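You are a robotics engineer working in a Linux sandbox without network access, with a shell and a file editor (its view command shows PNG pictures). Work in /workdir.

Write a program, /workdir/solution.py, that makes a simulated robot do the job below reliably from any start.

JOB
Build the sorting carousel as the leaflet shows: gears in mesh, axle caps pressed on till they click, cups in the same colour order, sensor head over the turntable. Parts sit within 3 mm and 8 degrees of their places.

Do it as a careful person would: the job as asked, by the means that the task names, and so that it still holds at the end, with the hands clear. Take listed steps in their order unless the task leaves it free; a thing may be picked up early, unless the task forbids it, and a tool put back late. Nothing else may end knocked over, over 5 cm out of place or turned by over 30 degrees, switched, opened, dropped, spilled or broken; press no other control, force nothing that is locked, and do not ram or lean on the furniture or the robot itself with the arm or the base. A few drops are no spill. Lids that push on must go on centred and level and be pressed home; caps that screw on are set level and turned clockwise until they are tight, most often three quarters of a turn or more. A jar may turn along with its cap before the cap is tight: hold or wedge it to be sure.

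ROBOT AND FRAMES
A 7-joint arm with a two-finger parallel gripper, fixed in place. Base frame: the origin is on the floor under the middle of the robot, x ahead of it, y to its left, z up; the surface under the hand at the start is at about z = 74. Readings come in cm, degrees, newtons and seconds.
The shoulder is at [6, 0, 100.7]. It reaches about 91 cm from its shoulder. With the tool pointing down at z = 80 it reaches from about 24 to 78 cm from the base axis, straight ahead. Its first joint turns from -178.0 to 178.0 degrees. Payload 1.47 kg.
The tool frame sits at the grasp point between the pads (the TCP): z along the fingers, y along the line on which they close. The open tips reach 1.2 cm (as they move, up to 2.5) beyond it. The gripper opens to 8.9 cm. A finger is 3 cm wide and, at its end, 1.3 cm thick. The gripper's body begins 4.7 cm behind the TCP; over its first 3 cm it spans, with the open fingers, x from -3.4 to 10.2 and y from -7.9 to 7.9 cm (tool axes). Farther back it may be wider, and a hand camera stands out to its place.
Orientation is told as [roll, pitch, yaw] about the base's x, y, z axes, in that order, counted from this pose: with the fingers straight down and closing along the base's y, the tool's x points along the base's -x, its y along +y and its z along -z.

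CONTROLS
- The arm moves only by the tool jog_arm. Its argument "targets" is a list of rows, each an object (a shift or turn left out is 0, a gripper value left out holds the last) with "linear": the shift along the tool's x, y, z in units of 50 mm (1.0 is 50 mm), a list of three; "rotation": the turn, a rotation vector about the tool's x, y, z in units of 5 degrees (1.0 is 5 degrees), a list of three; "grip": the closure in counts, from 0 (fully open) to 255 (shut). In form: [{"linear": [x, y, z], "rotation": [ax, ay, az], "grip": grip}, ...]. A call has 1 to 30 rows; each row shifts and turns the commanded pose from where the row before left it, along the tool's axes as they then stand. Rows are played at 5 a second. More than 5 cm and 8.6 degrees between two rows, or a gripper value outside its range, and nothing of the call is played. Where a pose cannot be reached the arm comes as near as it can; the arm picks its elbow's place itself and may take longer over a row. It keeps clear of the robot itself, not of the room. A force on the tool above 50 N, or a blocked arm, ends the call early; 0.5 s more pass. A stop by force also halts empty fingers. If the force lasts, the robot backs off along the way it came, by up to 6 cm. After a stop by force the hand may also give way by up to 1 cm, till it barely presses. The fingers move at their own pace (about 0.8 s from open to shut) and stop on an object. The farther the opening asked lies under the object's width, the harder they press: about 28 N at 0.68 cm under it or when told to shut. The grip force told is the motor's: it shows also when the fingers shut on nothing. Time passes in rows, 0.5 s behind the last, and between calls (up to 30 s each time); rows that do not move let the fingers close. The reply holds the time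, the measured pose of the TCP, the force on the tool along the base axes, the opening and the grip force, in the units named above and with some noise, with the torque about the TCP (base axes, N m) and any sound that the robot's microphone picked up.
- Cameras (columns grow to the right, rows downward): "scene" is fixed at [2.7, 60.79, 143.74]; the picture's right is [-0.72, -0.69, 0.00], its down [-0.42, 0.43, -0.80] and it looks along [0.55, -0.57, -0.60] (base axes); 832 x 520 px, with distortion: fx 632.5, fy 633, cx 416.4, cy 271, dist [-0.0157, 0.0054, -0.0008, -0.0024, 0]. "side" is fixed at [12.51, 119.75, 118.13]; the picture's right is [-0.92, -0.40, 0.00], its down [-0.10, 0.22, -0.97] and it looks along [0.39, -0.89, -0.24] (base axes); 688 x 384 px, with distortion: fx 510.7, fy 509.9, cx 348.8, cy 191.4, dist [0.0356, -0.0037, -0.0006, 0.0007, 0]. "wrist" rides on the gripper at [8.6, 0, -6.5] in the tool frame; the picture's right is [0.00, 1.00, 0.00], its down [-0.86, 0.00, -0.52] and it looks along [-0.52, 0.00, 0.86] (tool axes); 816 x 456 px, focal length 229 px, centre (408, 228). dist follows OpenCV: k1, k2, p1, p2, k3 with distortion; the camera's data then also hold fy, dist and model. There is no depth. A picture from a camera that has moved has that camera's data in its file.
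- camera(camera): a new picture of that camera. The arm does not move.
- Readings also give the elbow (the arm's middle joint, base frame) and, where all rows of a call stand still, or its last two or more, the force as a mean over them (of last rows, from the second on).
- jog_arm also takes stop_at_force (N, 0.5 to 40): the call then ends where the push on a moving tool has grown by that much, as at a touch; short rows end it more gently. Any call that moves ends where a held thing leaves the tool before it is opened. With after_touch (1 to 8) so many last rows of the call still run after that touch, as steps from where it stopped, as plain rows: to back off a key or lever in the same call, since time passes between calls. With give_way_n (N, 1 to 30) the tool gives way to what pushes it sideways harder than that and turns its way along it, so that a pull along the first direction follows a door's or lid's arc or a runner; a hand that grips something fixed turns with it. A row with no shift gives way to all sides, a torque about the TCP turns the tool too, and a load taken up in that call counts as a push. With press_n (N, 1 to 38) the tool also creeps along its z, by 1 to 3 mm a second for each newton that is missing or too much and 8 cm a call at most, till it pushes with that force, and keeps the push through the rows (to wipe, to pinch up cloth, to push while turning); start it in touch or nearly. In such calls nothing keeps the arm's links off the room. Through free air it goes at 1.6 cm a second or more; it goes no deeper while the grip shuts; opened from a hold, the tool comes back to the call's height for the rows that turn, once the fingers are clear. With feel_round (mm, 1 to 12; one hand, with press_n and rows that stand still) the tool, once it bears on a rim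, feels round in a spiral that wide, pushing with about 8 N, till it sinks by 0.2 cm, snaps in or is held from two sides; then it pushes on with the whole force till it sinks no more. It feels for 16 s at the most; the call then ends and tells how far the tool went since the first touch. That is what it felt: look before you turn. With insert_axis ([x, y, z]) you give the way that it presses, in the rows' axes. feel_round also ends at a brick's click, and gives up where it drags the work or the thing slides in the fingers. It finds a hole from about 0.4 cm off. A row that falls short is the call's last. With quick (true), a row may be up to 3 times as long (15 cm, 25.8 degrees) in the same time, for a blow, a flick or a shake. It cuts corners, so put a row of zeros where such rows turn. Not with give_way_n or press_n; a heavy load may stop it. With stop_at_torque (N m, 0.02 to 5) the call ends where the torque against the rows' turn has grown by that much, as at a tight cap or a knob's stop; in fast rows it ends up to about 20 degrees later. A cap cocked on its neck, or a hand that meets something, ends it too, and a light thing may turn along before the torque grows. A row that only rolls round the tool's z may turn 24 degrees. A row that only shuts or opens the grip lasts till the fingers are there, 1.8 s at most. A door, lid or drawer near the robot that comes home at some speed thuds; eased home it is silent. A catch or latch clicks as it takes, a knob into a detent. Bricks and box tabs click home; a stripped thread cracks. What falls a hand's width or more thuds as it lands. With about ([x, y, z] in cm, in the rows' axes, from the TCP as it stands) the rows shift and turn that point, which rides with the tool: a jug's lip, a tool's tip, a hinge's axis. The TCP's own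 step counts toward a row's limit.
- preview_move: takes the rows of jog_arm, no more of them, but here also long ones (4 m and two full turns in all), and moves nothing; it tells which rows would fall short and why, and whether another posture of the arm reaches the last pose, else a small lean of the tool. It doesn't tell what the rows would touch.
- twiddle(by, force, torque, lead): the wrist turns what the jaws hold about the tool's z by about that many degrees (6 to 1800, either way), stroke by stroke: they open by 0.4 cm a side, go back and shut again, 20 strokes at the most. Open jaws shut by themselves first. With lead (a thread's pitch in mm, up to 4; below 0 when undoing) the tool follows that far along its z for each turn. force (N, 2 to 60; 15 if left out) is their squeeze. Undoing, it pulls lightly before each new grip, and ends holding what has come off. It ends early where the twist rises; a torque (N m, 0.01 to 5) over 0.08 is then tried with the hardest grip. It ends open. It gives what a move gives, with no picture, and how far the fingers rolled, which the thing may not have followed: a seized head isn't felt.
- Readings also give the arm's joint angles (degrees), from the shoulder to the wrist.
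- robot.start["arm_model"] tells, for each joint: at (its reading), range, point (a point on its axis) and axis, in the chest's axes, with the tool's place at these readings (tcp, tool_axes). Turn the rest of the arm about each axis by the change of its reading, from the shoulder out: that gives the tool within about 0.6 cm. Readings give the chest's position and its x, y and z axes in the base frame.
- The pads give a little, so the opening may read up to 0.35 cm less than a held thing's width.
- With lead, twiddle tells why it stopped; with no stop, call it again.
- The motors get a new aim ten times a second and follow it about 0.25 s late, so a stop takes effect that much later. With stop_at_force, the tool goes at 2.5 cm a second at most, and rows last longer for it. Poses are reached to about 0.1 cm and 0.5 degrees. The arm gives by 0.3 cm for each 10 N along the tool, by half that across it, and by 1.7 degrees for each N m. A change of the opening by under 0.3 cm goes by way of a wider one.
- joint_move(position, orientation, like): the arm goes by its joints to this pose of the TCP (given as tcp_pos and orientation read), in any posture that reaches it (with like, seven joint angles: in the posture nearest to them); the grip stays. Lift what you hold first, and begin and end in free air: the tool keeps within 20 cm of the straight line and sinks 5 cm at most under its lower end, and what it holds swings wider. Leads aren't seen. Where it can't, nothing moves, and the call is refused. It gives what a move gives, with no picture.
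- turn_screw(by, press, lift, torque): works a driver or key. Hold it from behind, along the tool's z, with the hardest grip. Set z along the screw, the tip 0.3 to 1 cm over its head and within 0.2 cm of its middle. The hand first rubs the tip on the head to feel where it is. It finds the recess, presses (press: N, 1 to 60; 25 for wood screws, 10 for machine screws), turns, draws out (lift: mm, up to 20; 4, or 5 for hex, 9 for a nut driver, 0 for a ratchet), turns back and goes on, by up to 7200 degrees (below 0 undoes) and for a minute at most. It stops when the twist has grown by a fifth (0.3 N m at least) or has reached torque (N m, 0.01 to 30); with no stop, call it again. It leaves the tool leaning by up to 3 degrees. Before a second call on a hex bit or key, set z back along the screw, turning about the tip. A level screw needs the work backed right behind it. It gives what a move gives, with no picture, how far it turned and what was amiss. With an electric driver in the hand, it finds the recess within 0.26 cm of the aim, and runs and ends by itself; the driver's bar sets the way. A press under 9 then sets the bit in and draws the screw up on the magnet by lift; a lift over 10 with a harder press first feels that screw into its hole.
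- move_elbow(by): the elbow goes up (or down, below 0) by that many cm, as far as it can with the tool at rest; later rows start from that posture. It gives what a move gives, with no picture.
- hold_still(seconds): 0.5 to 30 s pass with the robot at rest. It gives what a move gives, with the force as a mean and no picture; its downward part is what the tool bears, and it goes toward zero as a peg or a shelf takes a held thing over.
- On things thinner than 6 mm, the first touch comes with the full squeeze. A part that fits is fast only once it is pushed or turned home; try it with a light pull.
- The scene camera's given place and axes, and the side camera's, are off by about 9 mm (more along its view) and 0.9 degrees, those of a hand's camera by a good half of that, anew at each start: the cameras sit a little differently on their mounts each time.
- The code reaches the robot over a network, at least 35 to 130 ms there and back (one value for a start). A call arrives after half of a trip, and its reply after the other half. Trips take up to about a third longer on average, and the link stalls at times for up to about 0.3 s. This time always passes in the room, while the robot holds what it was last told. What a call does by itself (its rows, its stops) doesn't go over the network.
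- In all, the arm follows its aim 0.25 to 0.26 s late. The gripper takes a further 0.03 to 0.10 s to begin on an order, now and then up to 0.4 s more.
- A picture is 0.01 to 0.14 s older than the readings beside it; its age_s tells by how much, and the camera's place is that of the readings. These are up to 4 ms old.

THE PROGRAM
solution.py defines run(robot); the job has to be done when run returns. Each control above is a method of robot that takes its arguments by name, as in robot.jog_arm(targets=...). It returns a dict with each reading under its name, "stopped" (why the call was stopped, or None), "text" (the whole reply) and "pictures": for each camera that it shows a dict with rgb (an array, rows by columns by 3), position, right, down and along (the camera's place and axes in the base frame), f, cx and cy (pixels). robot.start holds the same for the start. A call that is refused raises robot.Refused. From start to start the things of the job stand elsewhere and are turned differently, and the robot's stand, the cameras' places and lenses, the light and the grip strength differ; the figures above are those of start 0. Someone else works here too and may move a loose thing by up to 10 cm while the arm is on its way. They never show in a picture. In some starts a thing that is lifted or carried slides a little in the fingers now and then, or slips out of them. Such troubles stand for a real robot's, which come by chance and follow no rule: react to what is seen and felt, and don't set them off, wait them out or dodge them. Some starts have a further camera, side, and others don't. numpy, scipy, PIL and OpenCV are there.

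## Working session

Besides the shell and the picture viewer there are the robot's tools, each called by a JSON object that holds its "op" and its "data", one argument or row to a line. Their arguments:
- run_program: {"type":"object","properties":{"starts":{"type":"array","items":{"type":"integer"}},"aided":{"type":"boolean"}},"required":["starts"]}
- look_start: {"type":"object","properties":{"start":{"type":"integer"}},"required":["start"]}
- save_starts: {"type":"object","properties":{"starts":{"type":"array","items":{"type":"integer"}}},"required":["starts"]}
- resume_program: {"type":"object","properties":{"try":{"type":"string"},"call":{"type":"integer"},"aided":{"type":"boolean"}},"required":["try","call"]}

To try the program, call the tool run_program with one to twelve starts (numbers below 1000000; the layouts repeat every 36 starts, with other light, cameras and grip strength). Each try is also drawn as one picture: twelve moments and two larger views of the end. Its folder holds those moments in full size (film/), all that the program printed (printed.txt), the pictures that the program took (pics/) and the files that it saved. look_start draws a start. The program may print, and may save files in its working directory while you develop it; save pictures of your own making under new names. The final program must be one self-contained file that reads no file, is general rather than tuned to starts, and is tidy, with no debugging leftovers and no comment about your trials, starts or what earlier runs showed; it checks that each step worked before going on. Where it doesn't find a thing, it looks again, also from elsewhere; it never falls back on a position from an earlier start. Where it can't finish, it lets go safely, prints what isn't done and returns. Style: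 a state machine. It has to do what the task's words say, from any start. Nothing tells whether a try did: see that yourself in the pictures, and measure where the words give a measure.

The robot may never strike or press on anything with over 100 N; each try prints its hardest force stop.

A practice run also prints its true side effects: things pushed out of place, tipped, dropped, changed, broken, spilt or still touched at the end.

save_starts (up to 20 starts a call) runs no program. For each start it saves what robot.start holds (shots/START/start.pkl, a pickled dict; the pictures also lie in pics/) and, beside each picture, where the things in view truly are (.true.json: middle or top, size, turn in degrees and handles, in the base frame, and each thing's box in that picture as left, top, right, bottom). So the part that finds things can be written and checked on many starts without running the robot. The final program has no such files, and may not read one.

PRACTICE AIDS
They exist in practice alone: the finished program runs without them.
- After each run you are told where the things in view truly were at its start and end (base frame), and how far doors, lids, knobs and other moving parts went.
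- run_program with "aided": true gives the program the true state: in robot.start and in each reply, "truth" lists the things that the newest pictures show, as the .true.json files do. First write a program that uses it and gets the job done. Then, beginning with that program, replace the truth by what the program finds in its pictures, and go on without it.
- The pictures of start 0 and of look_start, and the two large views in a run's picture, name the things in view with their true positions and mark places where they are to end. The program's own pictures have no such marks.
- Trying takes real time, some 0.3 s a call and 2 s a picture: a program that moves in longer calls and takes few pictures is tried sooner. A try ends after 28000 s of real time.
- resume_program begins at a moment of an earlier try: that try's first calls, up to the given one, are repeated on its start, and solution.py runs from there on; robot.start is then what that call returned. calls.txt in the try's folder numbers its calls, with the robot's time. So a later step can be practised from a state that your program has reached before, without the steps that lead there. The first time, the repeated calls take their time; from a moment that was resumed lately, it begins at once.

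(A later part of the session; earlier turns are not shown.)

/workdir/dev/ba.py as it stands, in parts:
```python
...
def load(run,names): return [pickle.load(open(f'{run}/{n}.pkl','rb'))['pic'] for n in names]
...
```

View /workdir/tmp/a.png

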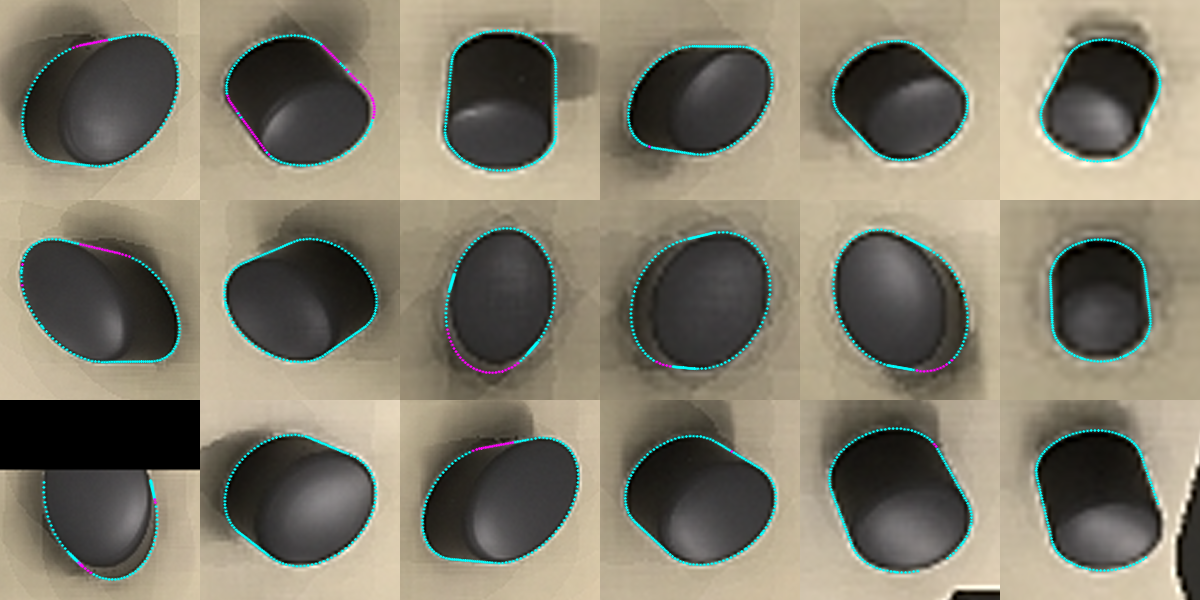

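```bash
cd /workdir && ls -la . src dev runs && cat src/10_head.py
```

```text
.:
total 56
drwxr-xr-x  9 agent agent  4096 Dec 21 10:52 .
drwxr-xr-x 22 root  root   4096 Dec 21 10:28 ..
drwxr-xr-x  2 agent agent  4096 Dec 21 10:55 dev
drwxr-xr-x  2 agent agent  4096 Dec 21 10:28 pics
drwxr-xr-x  5 agent agent  4096 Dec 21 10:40 runs
drwxr-xr-x 32 agent agent  4096 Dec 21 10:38 shots
-rw-r--r--  1 agent agent 16975 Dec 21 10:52 solution.py
drwxr-xr-x  2 agent agent  4096 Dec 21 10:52 src
drwxr-xr-x  3 agent agent  4096 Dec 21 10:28 start0
drwxr-xr-x  2 agent agent  4096 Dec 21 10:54 tmp

dev:
total 52
drwxr-xr-x 2 agent agent 4096 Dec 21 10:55 .
drwxr-xr-x 9 agent agent 4096 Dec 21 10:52 ..
-rw-r--r-- 1 agent agent 2840 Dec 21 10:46 ba.py
-rw-r--r-- 1 agent agent 1672 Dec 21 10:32 base.py
-rwxr-xr-x 1 agent agent   52 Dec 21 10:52 build.sh
-rw-r--r-- 1 agent agent  739 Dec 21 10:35 cam.py
-rw-r--r-- 1 agent agent 1101 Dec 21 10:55 geo_cap.py
-rw-r--r-- 1 agent agent 3960 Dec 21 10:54 geo_parts.py
-rw-r--r-- 1 agent agent 1135 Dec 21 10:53 geo_plate.py
-rw-r--r-- 1 agent agent 1708 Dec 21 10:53 geofit.py
-rw-r--r-- 1 agent agent  658 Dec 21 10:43 mont.py
-rw-r--r-- 1 agent agent  582 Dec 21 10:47 sweep.py
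-rw-r--r-- 1 agent agent 1512 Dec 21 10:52 viz.py

runs:
total 20
drwxr-xr-x 5 agent agent 4096 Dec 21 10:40 .
drwxr-xr-x 9 agent agent 4096 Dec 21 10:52 ..
drwxr-xr-x 3 agent agent 4096 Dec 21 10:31 002_start1
drwxr-xr-x 4 agent agent 4096 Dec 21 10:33 003_start0
drwxr-xr-x 4 agent agent 4096 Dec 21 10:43 006_start0

src:
total 28
drwxr-xr-x 2 agent agent 4096 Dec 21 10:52 .
drwxr-xr-x 9 agent agent 4096 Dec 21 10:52 ..
-rw-r--r-- 1 agent agent 6888 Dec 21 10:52 10_head.py
-rw-r--r-- 1 agent agent 3272 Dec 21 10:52 20_kit.py
-rw-r--r-- 1 agent agent 6815 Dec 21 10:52 30_vision.py
"""Builds the sorting carousel of the leaflet, guided by the wrist camera.

Units are cm, degrees and newtons. A part's own frame has its origin in the middle of its
foot (on its bore, if it has one) and z up as the part stands in the finished carousel.
"""
import itertools

import cv2
import numpy as np
from scipy.spatial import ConvexHull, cKDTree
from scipy.spatial.transform import Rotation

UP = np.array([0.0, 0.0, 1.0])
TABLE = 74.0


# ---------------------------------------------------------------- geometry

class Pose:
    """A rigid placement: rotation matrix R and origin t."""

    def __init__(self, R=np.eye(3), t=(0, 0, 0)):
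        self.R, self.t = np.asarray(R, float), np.asarray(t, float)

    def __call__(self, points):
        return np.asarray(points, float) @ self.R.T + self.t

    def __matmul__(self, other):
        return Pose(self.R @ other.R, self(other.t))

    def inverse(self):
        return Pose(self.R.T, -self.R.T @ self.t)

    def moved(self, by):
        return Pose(self.R, self.t + by)

    def raised(self, by):
        return self.moved(UP * by)

    def turned(self, rotation, about):
        """This pose after a turn (rotation vector, degrees) about a point."""
        R = turn(rotation)
        return Pose(R @ self.R, R @ (self.t - about) + about)

    @property
    def yaw(self):
        return heading(self.R[:, 0])


def turn(vector):
    return cv2.Rodrigues(np.radians(np.asarray(vector, float)))[0]


def turn_between(a, b):
    """The rotation vector (degrees, outer axes) that takes rotation a to rotation b."""
    return Rotation.from_matrix(b @ a.T).as_rotvec(degrees=True)


def standing(x, y, z, yaw=0.0):
    return Pose(turn((0, 0, yaw)), (x, y, z))


def heading(v):
    return float(np.degrees(np.arctan2(v[1], v[0])))


def toward(angle):
    return np.array([np.cos(np.radians(angle)), np.sin(np.radians(angle)), 0.0])


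def wrap(angle, period=360.0):
    return (angle + period / 2) % period - period / 2


def length(v):
    return np.linalg.norm(v, axis=-1)


def unit(v):
    return v / np.maximum(length(v), 1e-9)[..., None]


def circle(radius, at=(0, 0), count=32):
    a = np.arange(count) * 2 * np.pi / count
    return np.c_[np.cos(a), np.sin(a)] * radius + at


def rectangle(dx, dy, at=(0, 0), corner=0.0):
    """Counter-clockwise outline of a rectangle, with rounded corners if asked."""
    points = []
    for k, sign in enumerate([(1, 1), (-1, 1), (-1, -1), (1, -1)]):
        a = np.radians(90 * k + np.linspace(0, 90, 5 if corner else 1))
        points.append(np.multiply(sign, (dx / 2 - corner, dy / 2 - corner))
                      + corner * np.c_[np.cos(a), np.sin(a)])
    return np.vstack(points) + at


def level(outline, z):
    return np.c_[outline, np.full(len(outline), z)]


def prism(outline, low, high, bevel=0.0):
    """The corners of an upright prism whose top edge may be bevelled."""
    if not bevel:
        return np.vstack([level(outline, low), level(outline, high)])
    middle, half = outline.mean(0), np.ptp(outline, axis=0) / 2
    top = middle + (outline - middle) * (half - bevel) / half
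    return np.vstack([prism(outline, low, high - bevel), level(top, high)])


def box(x, y, z):
    return np.array(list(itertools.product(x, y, z)), float)


def along_loop(loop, spacing):
    """Evenly spaced points on a closed polyline, and its direction at each."""
    steps = np.roll(loop, -1, 0) - loop
    ends = np.cumsum(length(steps))
    count = max(8, int(ends[-1] / spacing))
    s = (np.arange(count) + 0.5) * ends[-1] / count
    i = np.searchsorted(ends, s)
    directions = unit(steps[i])
    return loop[i] + steps[i] - directions * (ends[i] - s)[:, None], directions


class Solid:
    """A convex body."""

    def __init__(self, corners):
        self.corners = np.asarray(corners, float)
        self.planes = np.unique(ConvexHull(self.corners).equations.round(5), axis=0)

    def hides(self, points, eye, grow=-0.03):
        """Which points lie behind this body as seen from the eye."""
        start = points @ self.planes[:, :3].T + self.planes[:, 3] - grow
        change = self.planes[:, :3] @ eye + self.planes[:, 3] - grow - start
        with np.errstate(divide='ignore', invalid='ignore'):
            cross = -start / change
        enter = np.where(change < 0, cross, 0).max(1)
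        leave = np.where(change >= 0, cross, 1).min(1)
        return np.maximum(enter, 0) < np.minimum(leave, 1)

    def outline(self, eye, spacing):
        """Points on the silhouette, the direction along it and a direction out of the body."""
        middle = self.corners.mean(0)
        ahead = unit(middle - eye)
        side = unit(np.cross(ahead, np.eye(3)[np.argmin(abs(ahead))]))
        rays = self.corners - eye
        flat = np.c_[rays @ side, rays @ np.cross(ahead, side)] / (rays @ ahead)[:, None]
        loop = self.corners[cv2.convexHull(flat.astype(np.float32), returnPoints=False)[:, 0]]
        points, directions = along_loop(loop, spacing)
        return points, directions, unit(points - middle)

    def distance(self, points):
        """A lower bound on the points' distance from this body; below 0 inside it."""
        return (points @ self.planes[:, :3].T + self.planes[:, 3]).max(1)


class Shape:
    """What a thing looks like.

    bodies: convex bodies whose silhouettes show, each with its shade;
    rims: (outline, height, shade) of level edges that face up;
    cores: further bodies that only hide what is behind them.
    A shade is 1 where the inside of an edge is the brighter side, -1 where it is the darker
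    side and 0 where either may be.
    """

    def __init__(self, bodies, rims=(), cores=(), spacing=0.1):
        self.bodies = [(Solid(corners), shade) for corners, shade in bodies]
        self.solids = [solid for solid, _ in self.bodies] + [Solid(c) for c in cores]
        self.spacing = spacing
        self.rims = []
        for outline, z, shade in rims:
            points, directions = along_loop(level(outline, z), min(spacing, np.ptp(outline) / 10))
            self.rims.append((points, directions, np.cross(directions, UP), shade))
        self.corners = np.vstack([s.corners for s in self.solids] + [r[0] for r in self.rims])

    def edges(self, eye):
        """Points, directions, outward directions and shades of the edges seen from the eye."""
        found = [(*solid.outline(eye, self.spacing), shade) for solid, shade in self.bodies]
        found += self.rims
        points, directions, outward = (np.vstack([f[k] for f in found]) for k in range(3))
        shades = np.concatenate([np.full(len(f[0]), f[3]) for f in found])
        seen = ~self.hides(points, eye)
        return points[seen], directions[seen], outward[seen], shades[seen]

    def hides(self, points, eye, grow=-0.03):
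        return np.any([solid.hides(points, eye, grow) for solid in self.solids], axis=0)
```

```bash
cd /workdir && cat src/20_kit.py src/30_vision.py
```

```text
# ---------------------------------------------------------------- the kit

MODULE = 0.25
BORE = 0.43
PLATE_SIZE = (28.0, 15.0)
PLATE_TOP = 1.0
# Plate frame: x from the mast's socket toward the crank, y away from the lettering.
AXLES = {'large': (-3.55, 0.0, 9.3), 'medium': (2.62, -2.05, 4.4),
         'small': (5.95, 1.0, 4.4), 'pinion': (9.25, -0.78, 7.3)}
SOCKET = (-12.15, 0.0)
SOCKET_TOP = 3.0
TEETH = {'large': 32, 'medium': 20, 'small': 16, 'pinion': 14}
SEAT_RADIUS = 4.25
SEATS = [SEAT_RADIUS * toward(45 + 90 * k)[:2] for k in range(4)]


def gear_outline(teeth):
    pitch = MODULE * teeth / 2
    flank = np.array([(pitch - 0.31, 0.14), (pitch, 0.125), (pitch + 0.23, 0.05)])
    tooth = level(np.vstack([flank * (1, -1), flank[::-1]]), 0)
    return np.vstack([standing(0, 0, 0, 360 * k / teeth)(tooth)[:, :2] for k in range(teeth)])


def gear_shape(teeth, hub):
    disc = prism(circle(MODULE * teeth / 2 - 0.31), 0, 1)
    rims = [(gear_outline(teeth), 1, 0), (circle(BORE), 3.8 if hub else 1, -1)]
    if not hub:
        return Shape([], rims, [disc], 0.08)
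    square = rectangle(1.6, 1.6)
    return Shape([(prism(square, 2.8, 3.8, 0.1), 0), (prism(circle(1.25), 1, 2.8), 0)],
                 rims, [disc], 0.08)


def cap_corners():
    profile = [(0.8, 0), (0.8, 1.2), (0.7, 1.38), (0.45, 1.52), (0.1, 1.6)]
    return np.vstack([level(circle(r), z) for r, z in profile])


def plate_shape():
    screws = list(itertools.product((-13.05, 13.05), (-6.45, 6.45)))
    bodies = [(prism(rectangle(*PLATE_SIZE, corner=0.8), 0, PLATE_TOP), -1)]
    rims = [(rectangle(2.5, 2.5, SOCKET), SOCKET_TOP, 1), (rectangle(1.48, 1.48, SOCKET), SOCKET_TOP - 0.15, -1)]
    rims += [(circle(r, at), PLATE_TOP + 0.3, shade) for at in screws for r, shade in ((0.42, 1), (0.22, -1))]
    cores = [prism(rectangle(2.5, 2.5, SOCKET), PLATE_TOP, SOCKET_TOP - 0.15)]
    cores += [prism(circle(0.4, (x, y), 12), PLATE_TOP, top, 0.1) for x, y, top in AXLES.values()]
    return Shape(bodies, rims, cores, 0.25)


PLATE = plate_shape()
SHAPES = {
    'bush': Shape([(prism(circle(0.88), 0, 1.4), 0)], [(circle(BORE), 1.3, -1)], spacing=0.06),
    'cap': Shape([(cap_corners(), -1)], spacing=0.06),
    'large': gear_shape(TEETH['large'], True),
    'medium': gear_shape(TEETH['medium'], False),
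    'small': gear_shape(TEETH['small'], False),
    'pinion': gear_shape(TEETH['pinion'], True),
    'turntable': Shape([(prism(circle(6.7, count=64), 0, 0.5), 0)],
                       [(circle(1.4), 3, 1), (circle(BORE), 3, -1)]
                       + [(circle(r, at), 1.1, s) for at in SEATS for r, s in ((2.1, -1), (2.4, 1))],
                       [prism(circle(1.4), 0.5, 3)], 0.2),
    'crank': Shape([(prism(rectangle(5, 2.6, (1.2, 0), 0.7), 0, 1, 0.1), -1),
                    (prism(circle(0.7, (2.6, 0)), 1, 3.6, 0.2), 0)],
                   [(rectangle(1.66, 1.66), 1, -1)]),
    'cup': Shape([(prism(circle(2, count=48), 0, 2.4), 0)], [(circle(1.8, count=48), 2.4, -1)]),
    'mast': Shape([(np.vstack([prism(rectangle(1.4, 1.4), 0.12, 10.2, 0.12),
                               level(rectangle(1.16, 1.16), 0)]), 0)]),
    'head': Shape([(prism(rectangle(6.8, 2.4, (2.2, 0)), 0, 2.4, 0.05), 0)],
                  [(circle(0.8, (4.4, 0)), 2.42, 0)]),
}


# ---------------------------------------------------------------- fitting shapes to pictures

GIVEN_MOUNT = Pose(np.array([[0, -0.8562, -0.5167], [1, 0, 0], [0, -0.5167, 0.8562]]), (8.62, 0, -6.455))


def tip_reach(opening):
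    """How far the fingertips, which swing on links, reach beyond the grasp point."""
    return float(np.sqrt(5.5 ** 2 - (opening / 2 - 0.89) ** 2) - 3.0)


def finger_bodies(opening):
    """The pads, fingers, links and palm that stand in the wrist camera's picture."""
    tip, y = tip_reach(opening), opening / 2
    bodies = [box((-3.6, 3.6), (-5.5, 5.5), (-9, -4.7))]
    for side in (1, -1):
        bodies.append(box((-1.5, 1.5), side * np.array([y, y + 0.75]), (tip - 3, tip)))
        bodies.append(box((-1.5, 1.5), side * np.array([y, y + 1.5]), (tip - 5, tip - 1)))
        bodies.append(np.vstack([box((-1.9, 1.9), side * np.array([y, y + 3.8]), (tip - 6, tip - 3.8)),
                                 box((-1.9, 1.9), side * np.array([1.0, 5.0]), (-7, -6))]))
    return [Solid(b) for b in bodies]


class View:
    """A wrist picture, with the tool's pose and the camera's mount on the tool."""

    def __init__(self, picture, tool, opening, mount):
        self.rgb = np.asarray(picture['rgb'], np.float32)
        self.focal = picture['f']
        self.centre = np.array([picture['cx'], picture['cy']]) - 0.5
        self.tool, self.mount = tool, mount
        self.fingers = finger_bodies(opening)
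        self.smooth = cv2.GaussianBlur(self.rgb, (0, 0), 0.6)

    @property
    def camera(self):
        return self.tool @ self.mount

    def project(self, points, mount=None):
        camera = self.tool @ (mount or self.mount)
        q = (np.asarray(points) - camera.t) @ camera.R
        return q[..., :2] / np.maximum(q[..., 2:], 0.01) * self.focal + self.centre

    def shows(self, points, margin=4, grow=0.2):
        """Which points are in the picture and not behind the hand."""
        pixels = self.project(points)
        seen = np.all((pixels > margin) & (pixels < np.array(self.rgb.shape[1::-1]) - 1 - margin), axis=1)
        in_tool = self.tool.inverse()(points)
        for body in self.fingers:
            seen[seen] = ~body.hides(in_tool[seen], self.mount.t, grow)
        return seen

    def sample(self, pixels, image=None):
        grid = pixels.astype(np.float32)
        return cv2.remap(self.smooth if image is None else image, grid[..., 0], grid[..., 1],
                         cv2.INTER_LINEAR, borderMode=cv2.BORDER_REPLICATE)

    def contrast(self, pixels, normals, shades):
        """The step in colour across edges; the last axis but one runs over the edges."""
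        step = self.sample(pixels - 0.7 * normals) - self.sample(pixels + 0.7 * normals)
        any_step = np.sqrt((step ** 2).mean(-1))
        return np.where(step.sum(-1) * shades >= 0, any_step, 0.0)

    def edges(self, shape, pose, others=()):
        """The shape's visible edge points (own frame), their picture normals and shades."""
        eye = self.camera.t
        own, directions, outward, shades = shape.edges(pose.inverse()(eye))
        points = pose(own)
        seen = self.shows(points)
        for other, place in others:
            back = place.inverse()
            seen[seen] = ~other.hides(back(points[seen]), back(eye), 0.0)
        pixels = self.project(points)
        along = unit(self.project(pose(own + 0.01 * directions)) - pixels)
        normals = np.c_[along[:, 1], -along[:, 0]]
        out = self.project(pose(own + 0.01 * outward)) - pixels
        normals *= np.where((normals * out).sum(1) < 0, -1, 1)[:, None]
        return own[seen], normals[seen], shades[seen]

    def nearest_edges(self, pixels, normals, shades, reach):
        """How far along each normal the picture's edge lies, and a weight for it."""
        offsets = np.linspace(-reach, reach, int(4 * reach) + 1)
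        strength = self.contrast(pixels + offsets[:, None, None] * normals, normals[None], shades)
        inner = strength[1:-1]
        peaks = np.where((inner > strength[:-2]) & (inner >= strength[2:]), inner, 0)
        nearness = np.exp(-(offsets[1:-1, None] / (0.8 * reach)) ** 2)
        k, i = np.argmax(np.sqrt(peaks) * nearness, axis=0), np.arange(len(pixels))
        before, top, after = strength[k, i], strength[k + 1, i], strength[k + 2, i]
        fraction = np.clip(0.5 * (before - after) / np.minimum(before - 2 * top + after, -1e-6), -0.5, 0.5)
        return offsets[k + 1] + fraction * (offsets[1] - offsets[0]), peaks[k, i] / (peaks[k, i] + 15)


class Fit:
    """A shape's pose in a picture. match is the share of its edges that the picture bears out."""

    def __init__(self, pose, match, count, numbers):
        self.pose, self.match, self.count, self.numbers = pose, match, count, numbers


def fit_edges(views, shape, model, numbers, spreads, reaches=(3, 3, 2, 2, 1.5, 1.5), others=()):
    """Moves a shape till its edges lie on those in the pictures.

    model(numbers) gives the shape's pose and the camera's mount (None: as it is); spreads say
    how far each number is expected to lie from zero.
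    """
    numbers, spreads = np.array(numbers, float), np.array(spreads, float)
    match = count = 0
    for reach in reaches:
        pose, mount = model(numbers)
        nudged = [model(numbers + 1e-3 * e) for e in np.eye(len(numbers))]
        slopes, misses, weights = [], [], []
        for view in views:
            view.mount = mount or view.mount
            own, normals, shades = view.edges(shape, pose, others)
            if len(own) < 10:
                continue
            pixels = view.project(pose(own))
            miss, weight = view.nearest_edges(pixels, normals, shades, reach)
            slopes.append(np.stack([((view.project(p(own), m) - pixels) * normals).sum(1) / 1e-3
                                    for p, m in nudged], axis=1))
            misses.append(miss)
            weights.append(weight)
        if not slopes:
            return Fit(pose, 0.0, 0, numbers)
        slope, miss, weight = np.vstack(slopes), np.concatenate(misses), np.concatenate(weights)
        step, left = np.zeros(len(numbers)), miss
        for _ in range(4):
            w = weight / (1 + (left / (0.3 * reach)) ** 2) ** 2
            step = np.linalg.solve(slope.T * w @ slope + np.diag(spreads ** -2),
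                                   slope.T * w @ miss - numbers / spreads ** 2)
            left = miss - slope @ step
        numbers += step
        match, count = float(np.mean((abs(left) < 0.8) & (weight > 0.25))), len(miss)
    return Fit(model(numbers)[0], match, count, numbers)


def on_level(pose):
    """A model for fit_edges: the pose shifted along x and y, and turned about the vertical."""
    return lambda n: (pose.turned((0, 0, n[2]), pose.t).moved((n[0], n[1], 0)), None)
```

```bash
cd /workdir && cat dev/base.py dev/viz.py dev/build.sh; cat dev/cam.py
```

```text
import numpy as np, cv2, time, pickle, os
from scipy.spatial.transform import Rotation as Rot
R0=np.diag([-1.,1,-1])
def rot_of(o): return Rot.from_euler('xyz',o,degrees=True).as_matrix()@R0
def pose_of(r): return np.array(r['tcp_pos'],float),rot_of(r['orientation'])
class Arm:
    def __init__(s,robot):
        s.r=robot; s.last=robot.start; s.grip=0; s.log=[]
    def rows(s,p0,Ra,p1,Rb,step=4.5,astep=8):
        rv=Rot.from_matrix(Ra.T@Rb).as_rotvec()
        n=max(1,int(np.ceil(max(np.linalg.norm(p1-p0)/step,np.degrees(np.linalg.norm(rv))/astep))))
        out=[]
        for i in range(n):
            Rc=Ra@Rot.from_rotvec(rv*i/n).as_matrix()
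            out.append({'linear':(Rc.T@(p1-p0)/n/5).tolist(),'rotation':(np.degrees(rv)/n/5).tolist(),'grip':s.grip})
        return out
    def jog(s,rows,**k):
        t=time.time()
        for i in range(0,len(rows),30):
            s.last=s.r.jog_arm(targets=rows[i:i+30],**k)
        print('jog',len(rows),k,'t',s.last['time_s'],s.last['tcp_pos'],s.last['orientation'],s.last['contact_force'],s.last['opening'],s.last['stopped'],list(s.last.get('pictures',{})),round(time.time()-t,2))
        return s.last
    def go(s,p,o=(0,0,0),step=4.5,**k):
        p0,Ra=pose_of(s.last)
        return s.jog(s.rows(p0,Ra,np.array(p,float),rot_of(o),step),**k)
    def snap(s,name,cam='wrist'):
        t=time.time()
        r=s.r.camera(camera=cam)
        pic=dict(r['pictures'][cam]); 
        d={k:v for k,v in r.items() if k!='pictures'}; d['pic']=pic
        pickle.dump(d,open(name+'.pkl','wb'))
        cv2.imwrite(name+'.png',pic['rgb'][:,:,::-1])
        print('snap',name,round(time.time()-t,2))
        return r
import sys; sys.path.insert(0,'/workdir'); sys.path.insert(0,'/workdir/dev')
import pickle, numpy as np, cv2
import solution as S
from solution import *
np.set_printoptions(suppress=True,linewidth=200,precision=3)
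def mkview(pic,mount,opening=8.87):
    C=Rotation.from_matrix(np.stack([pic['right'],pic['down'],pic['along']],1)).as_matrix()
    return View(pic,Pose(C,pic['position'])@GIVEN_MOUNT.inverse(),opening,mount)
def loadv(run,names,mount): return [mkview(pickle.load(open(f'{run}/{n}.pkl','rb'))['pic'],mount) for n in names]
def overlay(view,shape,pose,size=300,half=None,others=(),text=''):
    own,nrm,sh=view.edges(shape,pose,others)
    px=view.project(pose(shape.corners)); c=(px.min(0)+px.max(0))/2; half=half or min(300,np.ptp(px,axis=0).max()/2*1.15+4)
    k=size/2/half
    M=np.array([[k,0,size/2-k*c[0]],[0,k,size/2-k*c[1]]])
    im=cv2.warpAffine(view.rgb,M,(size,size),flags=cv2.INTER_CUBIC).clip(0,255).astype(np.uint8)[:,:,::-1].copy()
    if len(own):
        q=view.project(pose(own)); m,w=view.nearest_edges(q,nrm,sh,1.5)
        for p,mm,ww in zip(q*k+M[:,2],m,w):
            cv2.circle(im,tuple((p*16).astype(int)),12,(255,255,0) if abs(mm)<.8 and ww>.25 else (255,0,255),-1,cv2.LINE_AA,4)
    cv2.putText(im,text,(2,12),0,0.4,(0,0,255),1,cv2.LINE_AA)
    return im
def grid(ims,cols,out='/workdir/tmp/a.png'):
    ims=list(ims)
    while len(ims)%cols: ims.append(np.zeros_like(ims[0]))
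    cv2.imwrite(out,np.vstack([np.hstack(ims[i:i+cols]) for i in range(0,len(ims),cols)]))
#!/bin/bash
cd /workdir; cat src/*.py > solution.py
import numpy as np
def proj(pic,P):
    P=np.asarray(P,float); d=P-np.asarray(pic['position'])
    x=d@np.asarray(pic['right']);y=d@np.asarray(pic['down']);z=d@np.asarray(pic['along'])
    x=x/z;y=y/z
    if 'dist' in pic:
        k1,k2,p1,p2,k3=pic['dist']; r2=x*x+y*y; c=1+k1*r2+k2*r2**2+k3*r2**3
        x,y=x*c+2*p1*x*y+p2*(r2+2*x*x), y*c+p1*(r2+2*y*y)+2*p2*x*y
    return np.stack([pic['cx']+pic['f']*x,pic['cy']+pic.get('fy',pic['f'])*y],-1)
def ortho(pic,x0,x1,y0,y1,z,res=0.1):
    import cv2
    xs=np.arange(x1,x0,-res); ys=np.arange(y1,y0,-res)
    X,Y=np.meshgrid(xs,ys,indexing='ij')
    uv=proj(pic,np.stack([X,Y,np.full_like(X,z)],-1)).astype(np.float32)
    return cv2.remap(pic['rgb'],uv[...,0],uv[...,1],cv2.INTER_CUBIC)
```

View /workdir/start0/pics/000_scene.png

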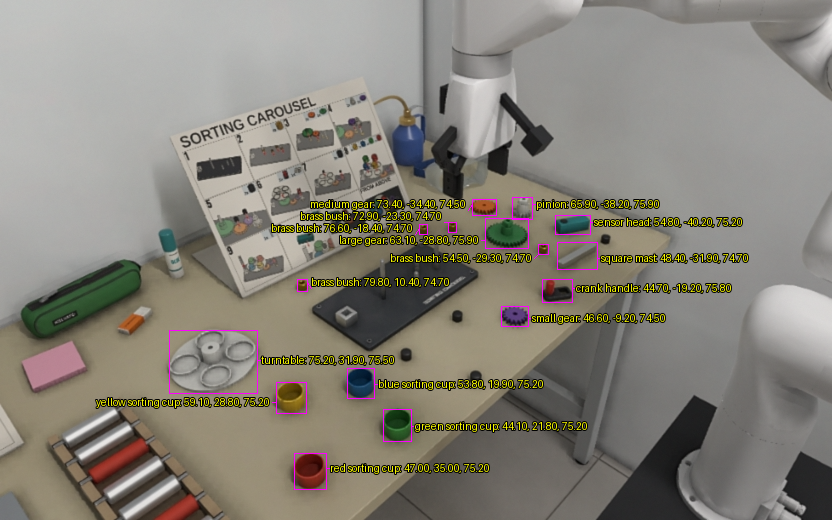

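```bash
cd /workdir && cat shots/0/pics/*wrist*.true.json | head -c 5000; ls shots/0/pics; python -c "
import pickle
d=pickle.load(open('shots/0/start.pkl','rb'))
print(d.keys())
print(d['arm_model'])
print(d['text'])
"
```

```text
{"time_s": 0.0, "things": [{"name": "large gear", "centre": [63.1, -28.8, 75.9], "size": [8.5, 8.5, 3.8], "yaw": -1.0, "tilt": 0, "foot_top_z": [74.0, 77.8], "box": [230, 210, 280, 251]}, {"name": "medium gear", "centre": [73.4, -34.4, 74.5], "size": [5.5, 5.5, 1.0], "yaw": -95.0, "tilt": 0, "foot_top_z": [74.0, 75.0], "box": [231, 261, 261, 283]}, {"name": "small gear", "centre": [46.6, -9.2, 74.5], "size": [4.5, 4.5, 1.0], "yaw": -72.0, "tilt": 0, "foot_top_z": [74.0, 75.0], "box": [333, 121, 364, 154]}, {"name": "pinion", "centre": [65.9, -38.2, 75.9], "size": [4.0, 3.9, 3.8], "yaw": -69.0, "tilt": 0, "foot_top_z": [74.0, 77.8], "box": [193, 233, 225, 258]}, {"name": "brass bush", "centre": [54.5, -29.3, 74.7], "size": [1.8, 1.7, 1.4], "yaw": 117.0, "tilt": 0, "foot_top_z": [74.0, 75.4], "box": [226, 182, 243, 195]}, {"name": "brass bush", "centre": [79.8, 10.4, 74.7], "size": [1.8, 1.7, 1.4], "yaw": 117.0, "tilt": 0, "foot_top_z": [74.0, 75.4], "box": [452, 292, 461, 302]}, {"name": "brass bush", "centre": [72.9, -23.3, 74.7], "size": [1.8, 1.7, 1.4], "yaw": 71.0, "tilt": 0, "foot_top_z": [74.0, 75.4], "box": [292, 267, 304, 277]}, {"name": "brass bush", "centre": [76.6, -18.4, 74.7], "size": [1.8, 1.7, 1.4], "yaw": -8.0, "tilt": 0, "foot_top_z": [74.0, 75.4], "box": [319, 280, 330, 290]}, {"name": "turntable", "centre": [75.2, 31.9, 75.5], "size": [13.4, 13.4, 3.0], "yaw": -71.0, "tilt": 0, "foot_top_z": [74.0, 77.0], "box": [526, 255, 594, 304]}, {"name": "red sorting cup", "centre": [47.0, 35.0, 75.2], "size": [4.0, 4.0, 2.4], "yaw": 2.0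, "tilt": 0, "foot_top_z": [74.0, 76.4], "box": [630, 127, 675, 159]}, {"name": "green sorting cup", "centre": [44.1, 21.8, 75.2], "size": [4.0, 4.0, 2.4], "yaw": 76.0, "tilt": 0, "foot_top_z": [74.0, 76.4], "box": [548, 104, 588, 137]}, {"name": "blue sorting cup", "centre": [53.8, 19.9, 75.2], "size": [4.0, 4.0, 2.4], "yaw": -96.0, "tilt": 0, "foot_top_z": [74.0, 76.4], "box": [518, 173, 550, 201]}, {"name": "yellow sorting cup", "centre": [59.1, 28.8, 75.2], "size": [4.0, 4.0, 2.4], "yaw": 43.0, "tilt": 0, "foot_top_z": [74.0, 76.4], "box": [561, 203, 593, 229]}, {"name": "crank handle", "centre": [44.7, -19.2, 75.8], "size": [5.0, 2.6, 3.6], "yaw": 55.0, "tilt": 0, "foot_top_z": [74.0, 77.6], "box": [257, 106, 298, 140]}, {"name": "square mast", "centre": [48.4, -31.9, 74.7], "size": [1.4, 1.4, 10.2], "yaw": -7.0, "tilt": 90, "foot_top_z": [74.0, 75.4], "box": [162, 140, 240, 160]}, {"name": "sensor head", "centre": [54.8, -40.2, 75.2], "size": [6.8, 2.4, 2.4], "yaw": 61.0, "tilt": 0, "foot_top_z": [74.0, 76.4], "box": [137, 173, 196, 208]}]}000_scene.json
000_scene.png
000_scene.true.json
000_side.json
000_side.png
000_side.true.json
000_wrist.json
000_wrist.png
000_wrist.true.json
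dict_keys(['stopped', 'text', 'time_s', 'tcp_pos', 'orientation', 'contact_force', 'wrist_torque', 'opening', 'finger_force', 'joint angles', 'elbow', 'chest position', 'chest axes', 'pictures', 'arm_model'])
{'at': [87.12, -36.07, -68.19, 112.57, -33.43, 83.8, -152.4], 'range': [[-175.0, 175.0], [-116.0, 118.0], [-175.0, 175.0], [-3.0, 181.0], [-175.0, 175.0], [-95.0, 178.0], [-175.0, 175.0]], 'point': [[6.0, 0.0, 0.0], [6.0, 0.0, 0.0], [5.13, -17.23, 23.68], [10.08, -15.9, 24.83], [42.86, -3.62, 27.56], [42.86, -3.62, 27.56], [49.6, -0.11, 17.86]], 'axis': [[0.0, 0.0, 1.0], [-0.9987, 0.0503, 0.0], [-0.0296, -0.5881, 0.8083], [-0.3334, 0.7682, 0.5466], [0.8815, 0.4596, -0.1082], [-0.4624, 0.8867, -0.0013], [0.0004, -0.0013, -1.0]], 'slides': [False, False, False, False, False, False, False], 'tcp': [49.61, -0.13, 2.88], 'tool_axes': [[-1.0, 0.0011, -0.0004], [0.0011, 1.0, -0.0013], [0.0004, -0.0013, -1.0]]}
time_s: 0.0
tcp_pos: [49.61, -0.15, 103.57]
orientation: [-0.1, 0.0, -0.1]
contact_force: [0.6, -0.2, 0.6]
wrist_torque: [-0.02, -0.02, 0.01]
opening: 8.85
finger_force: 0.1
joint angles: [87.1, -36.1, -68.2, 112.6, -33.4, 83.8, -152.4]
elbow: [10.06, -15.9, 125.48]
chest position: [0.0, -0.02, 100.71]
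chest axes: [[1.0, -0.0004, 0.0], [0.0004, 1.0, 0.0], [0.0, 0.0, 1.0]]
```

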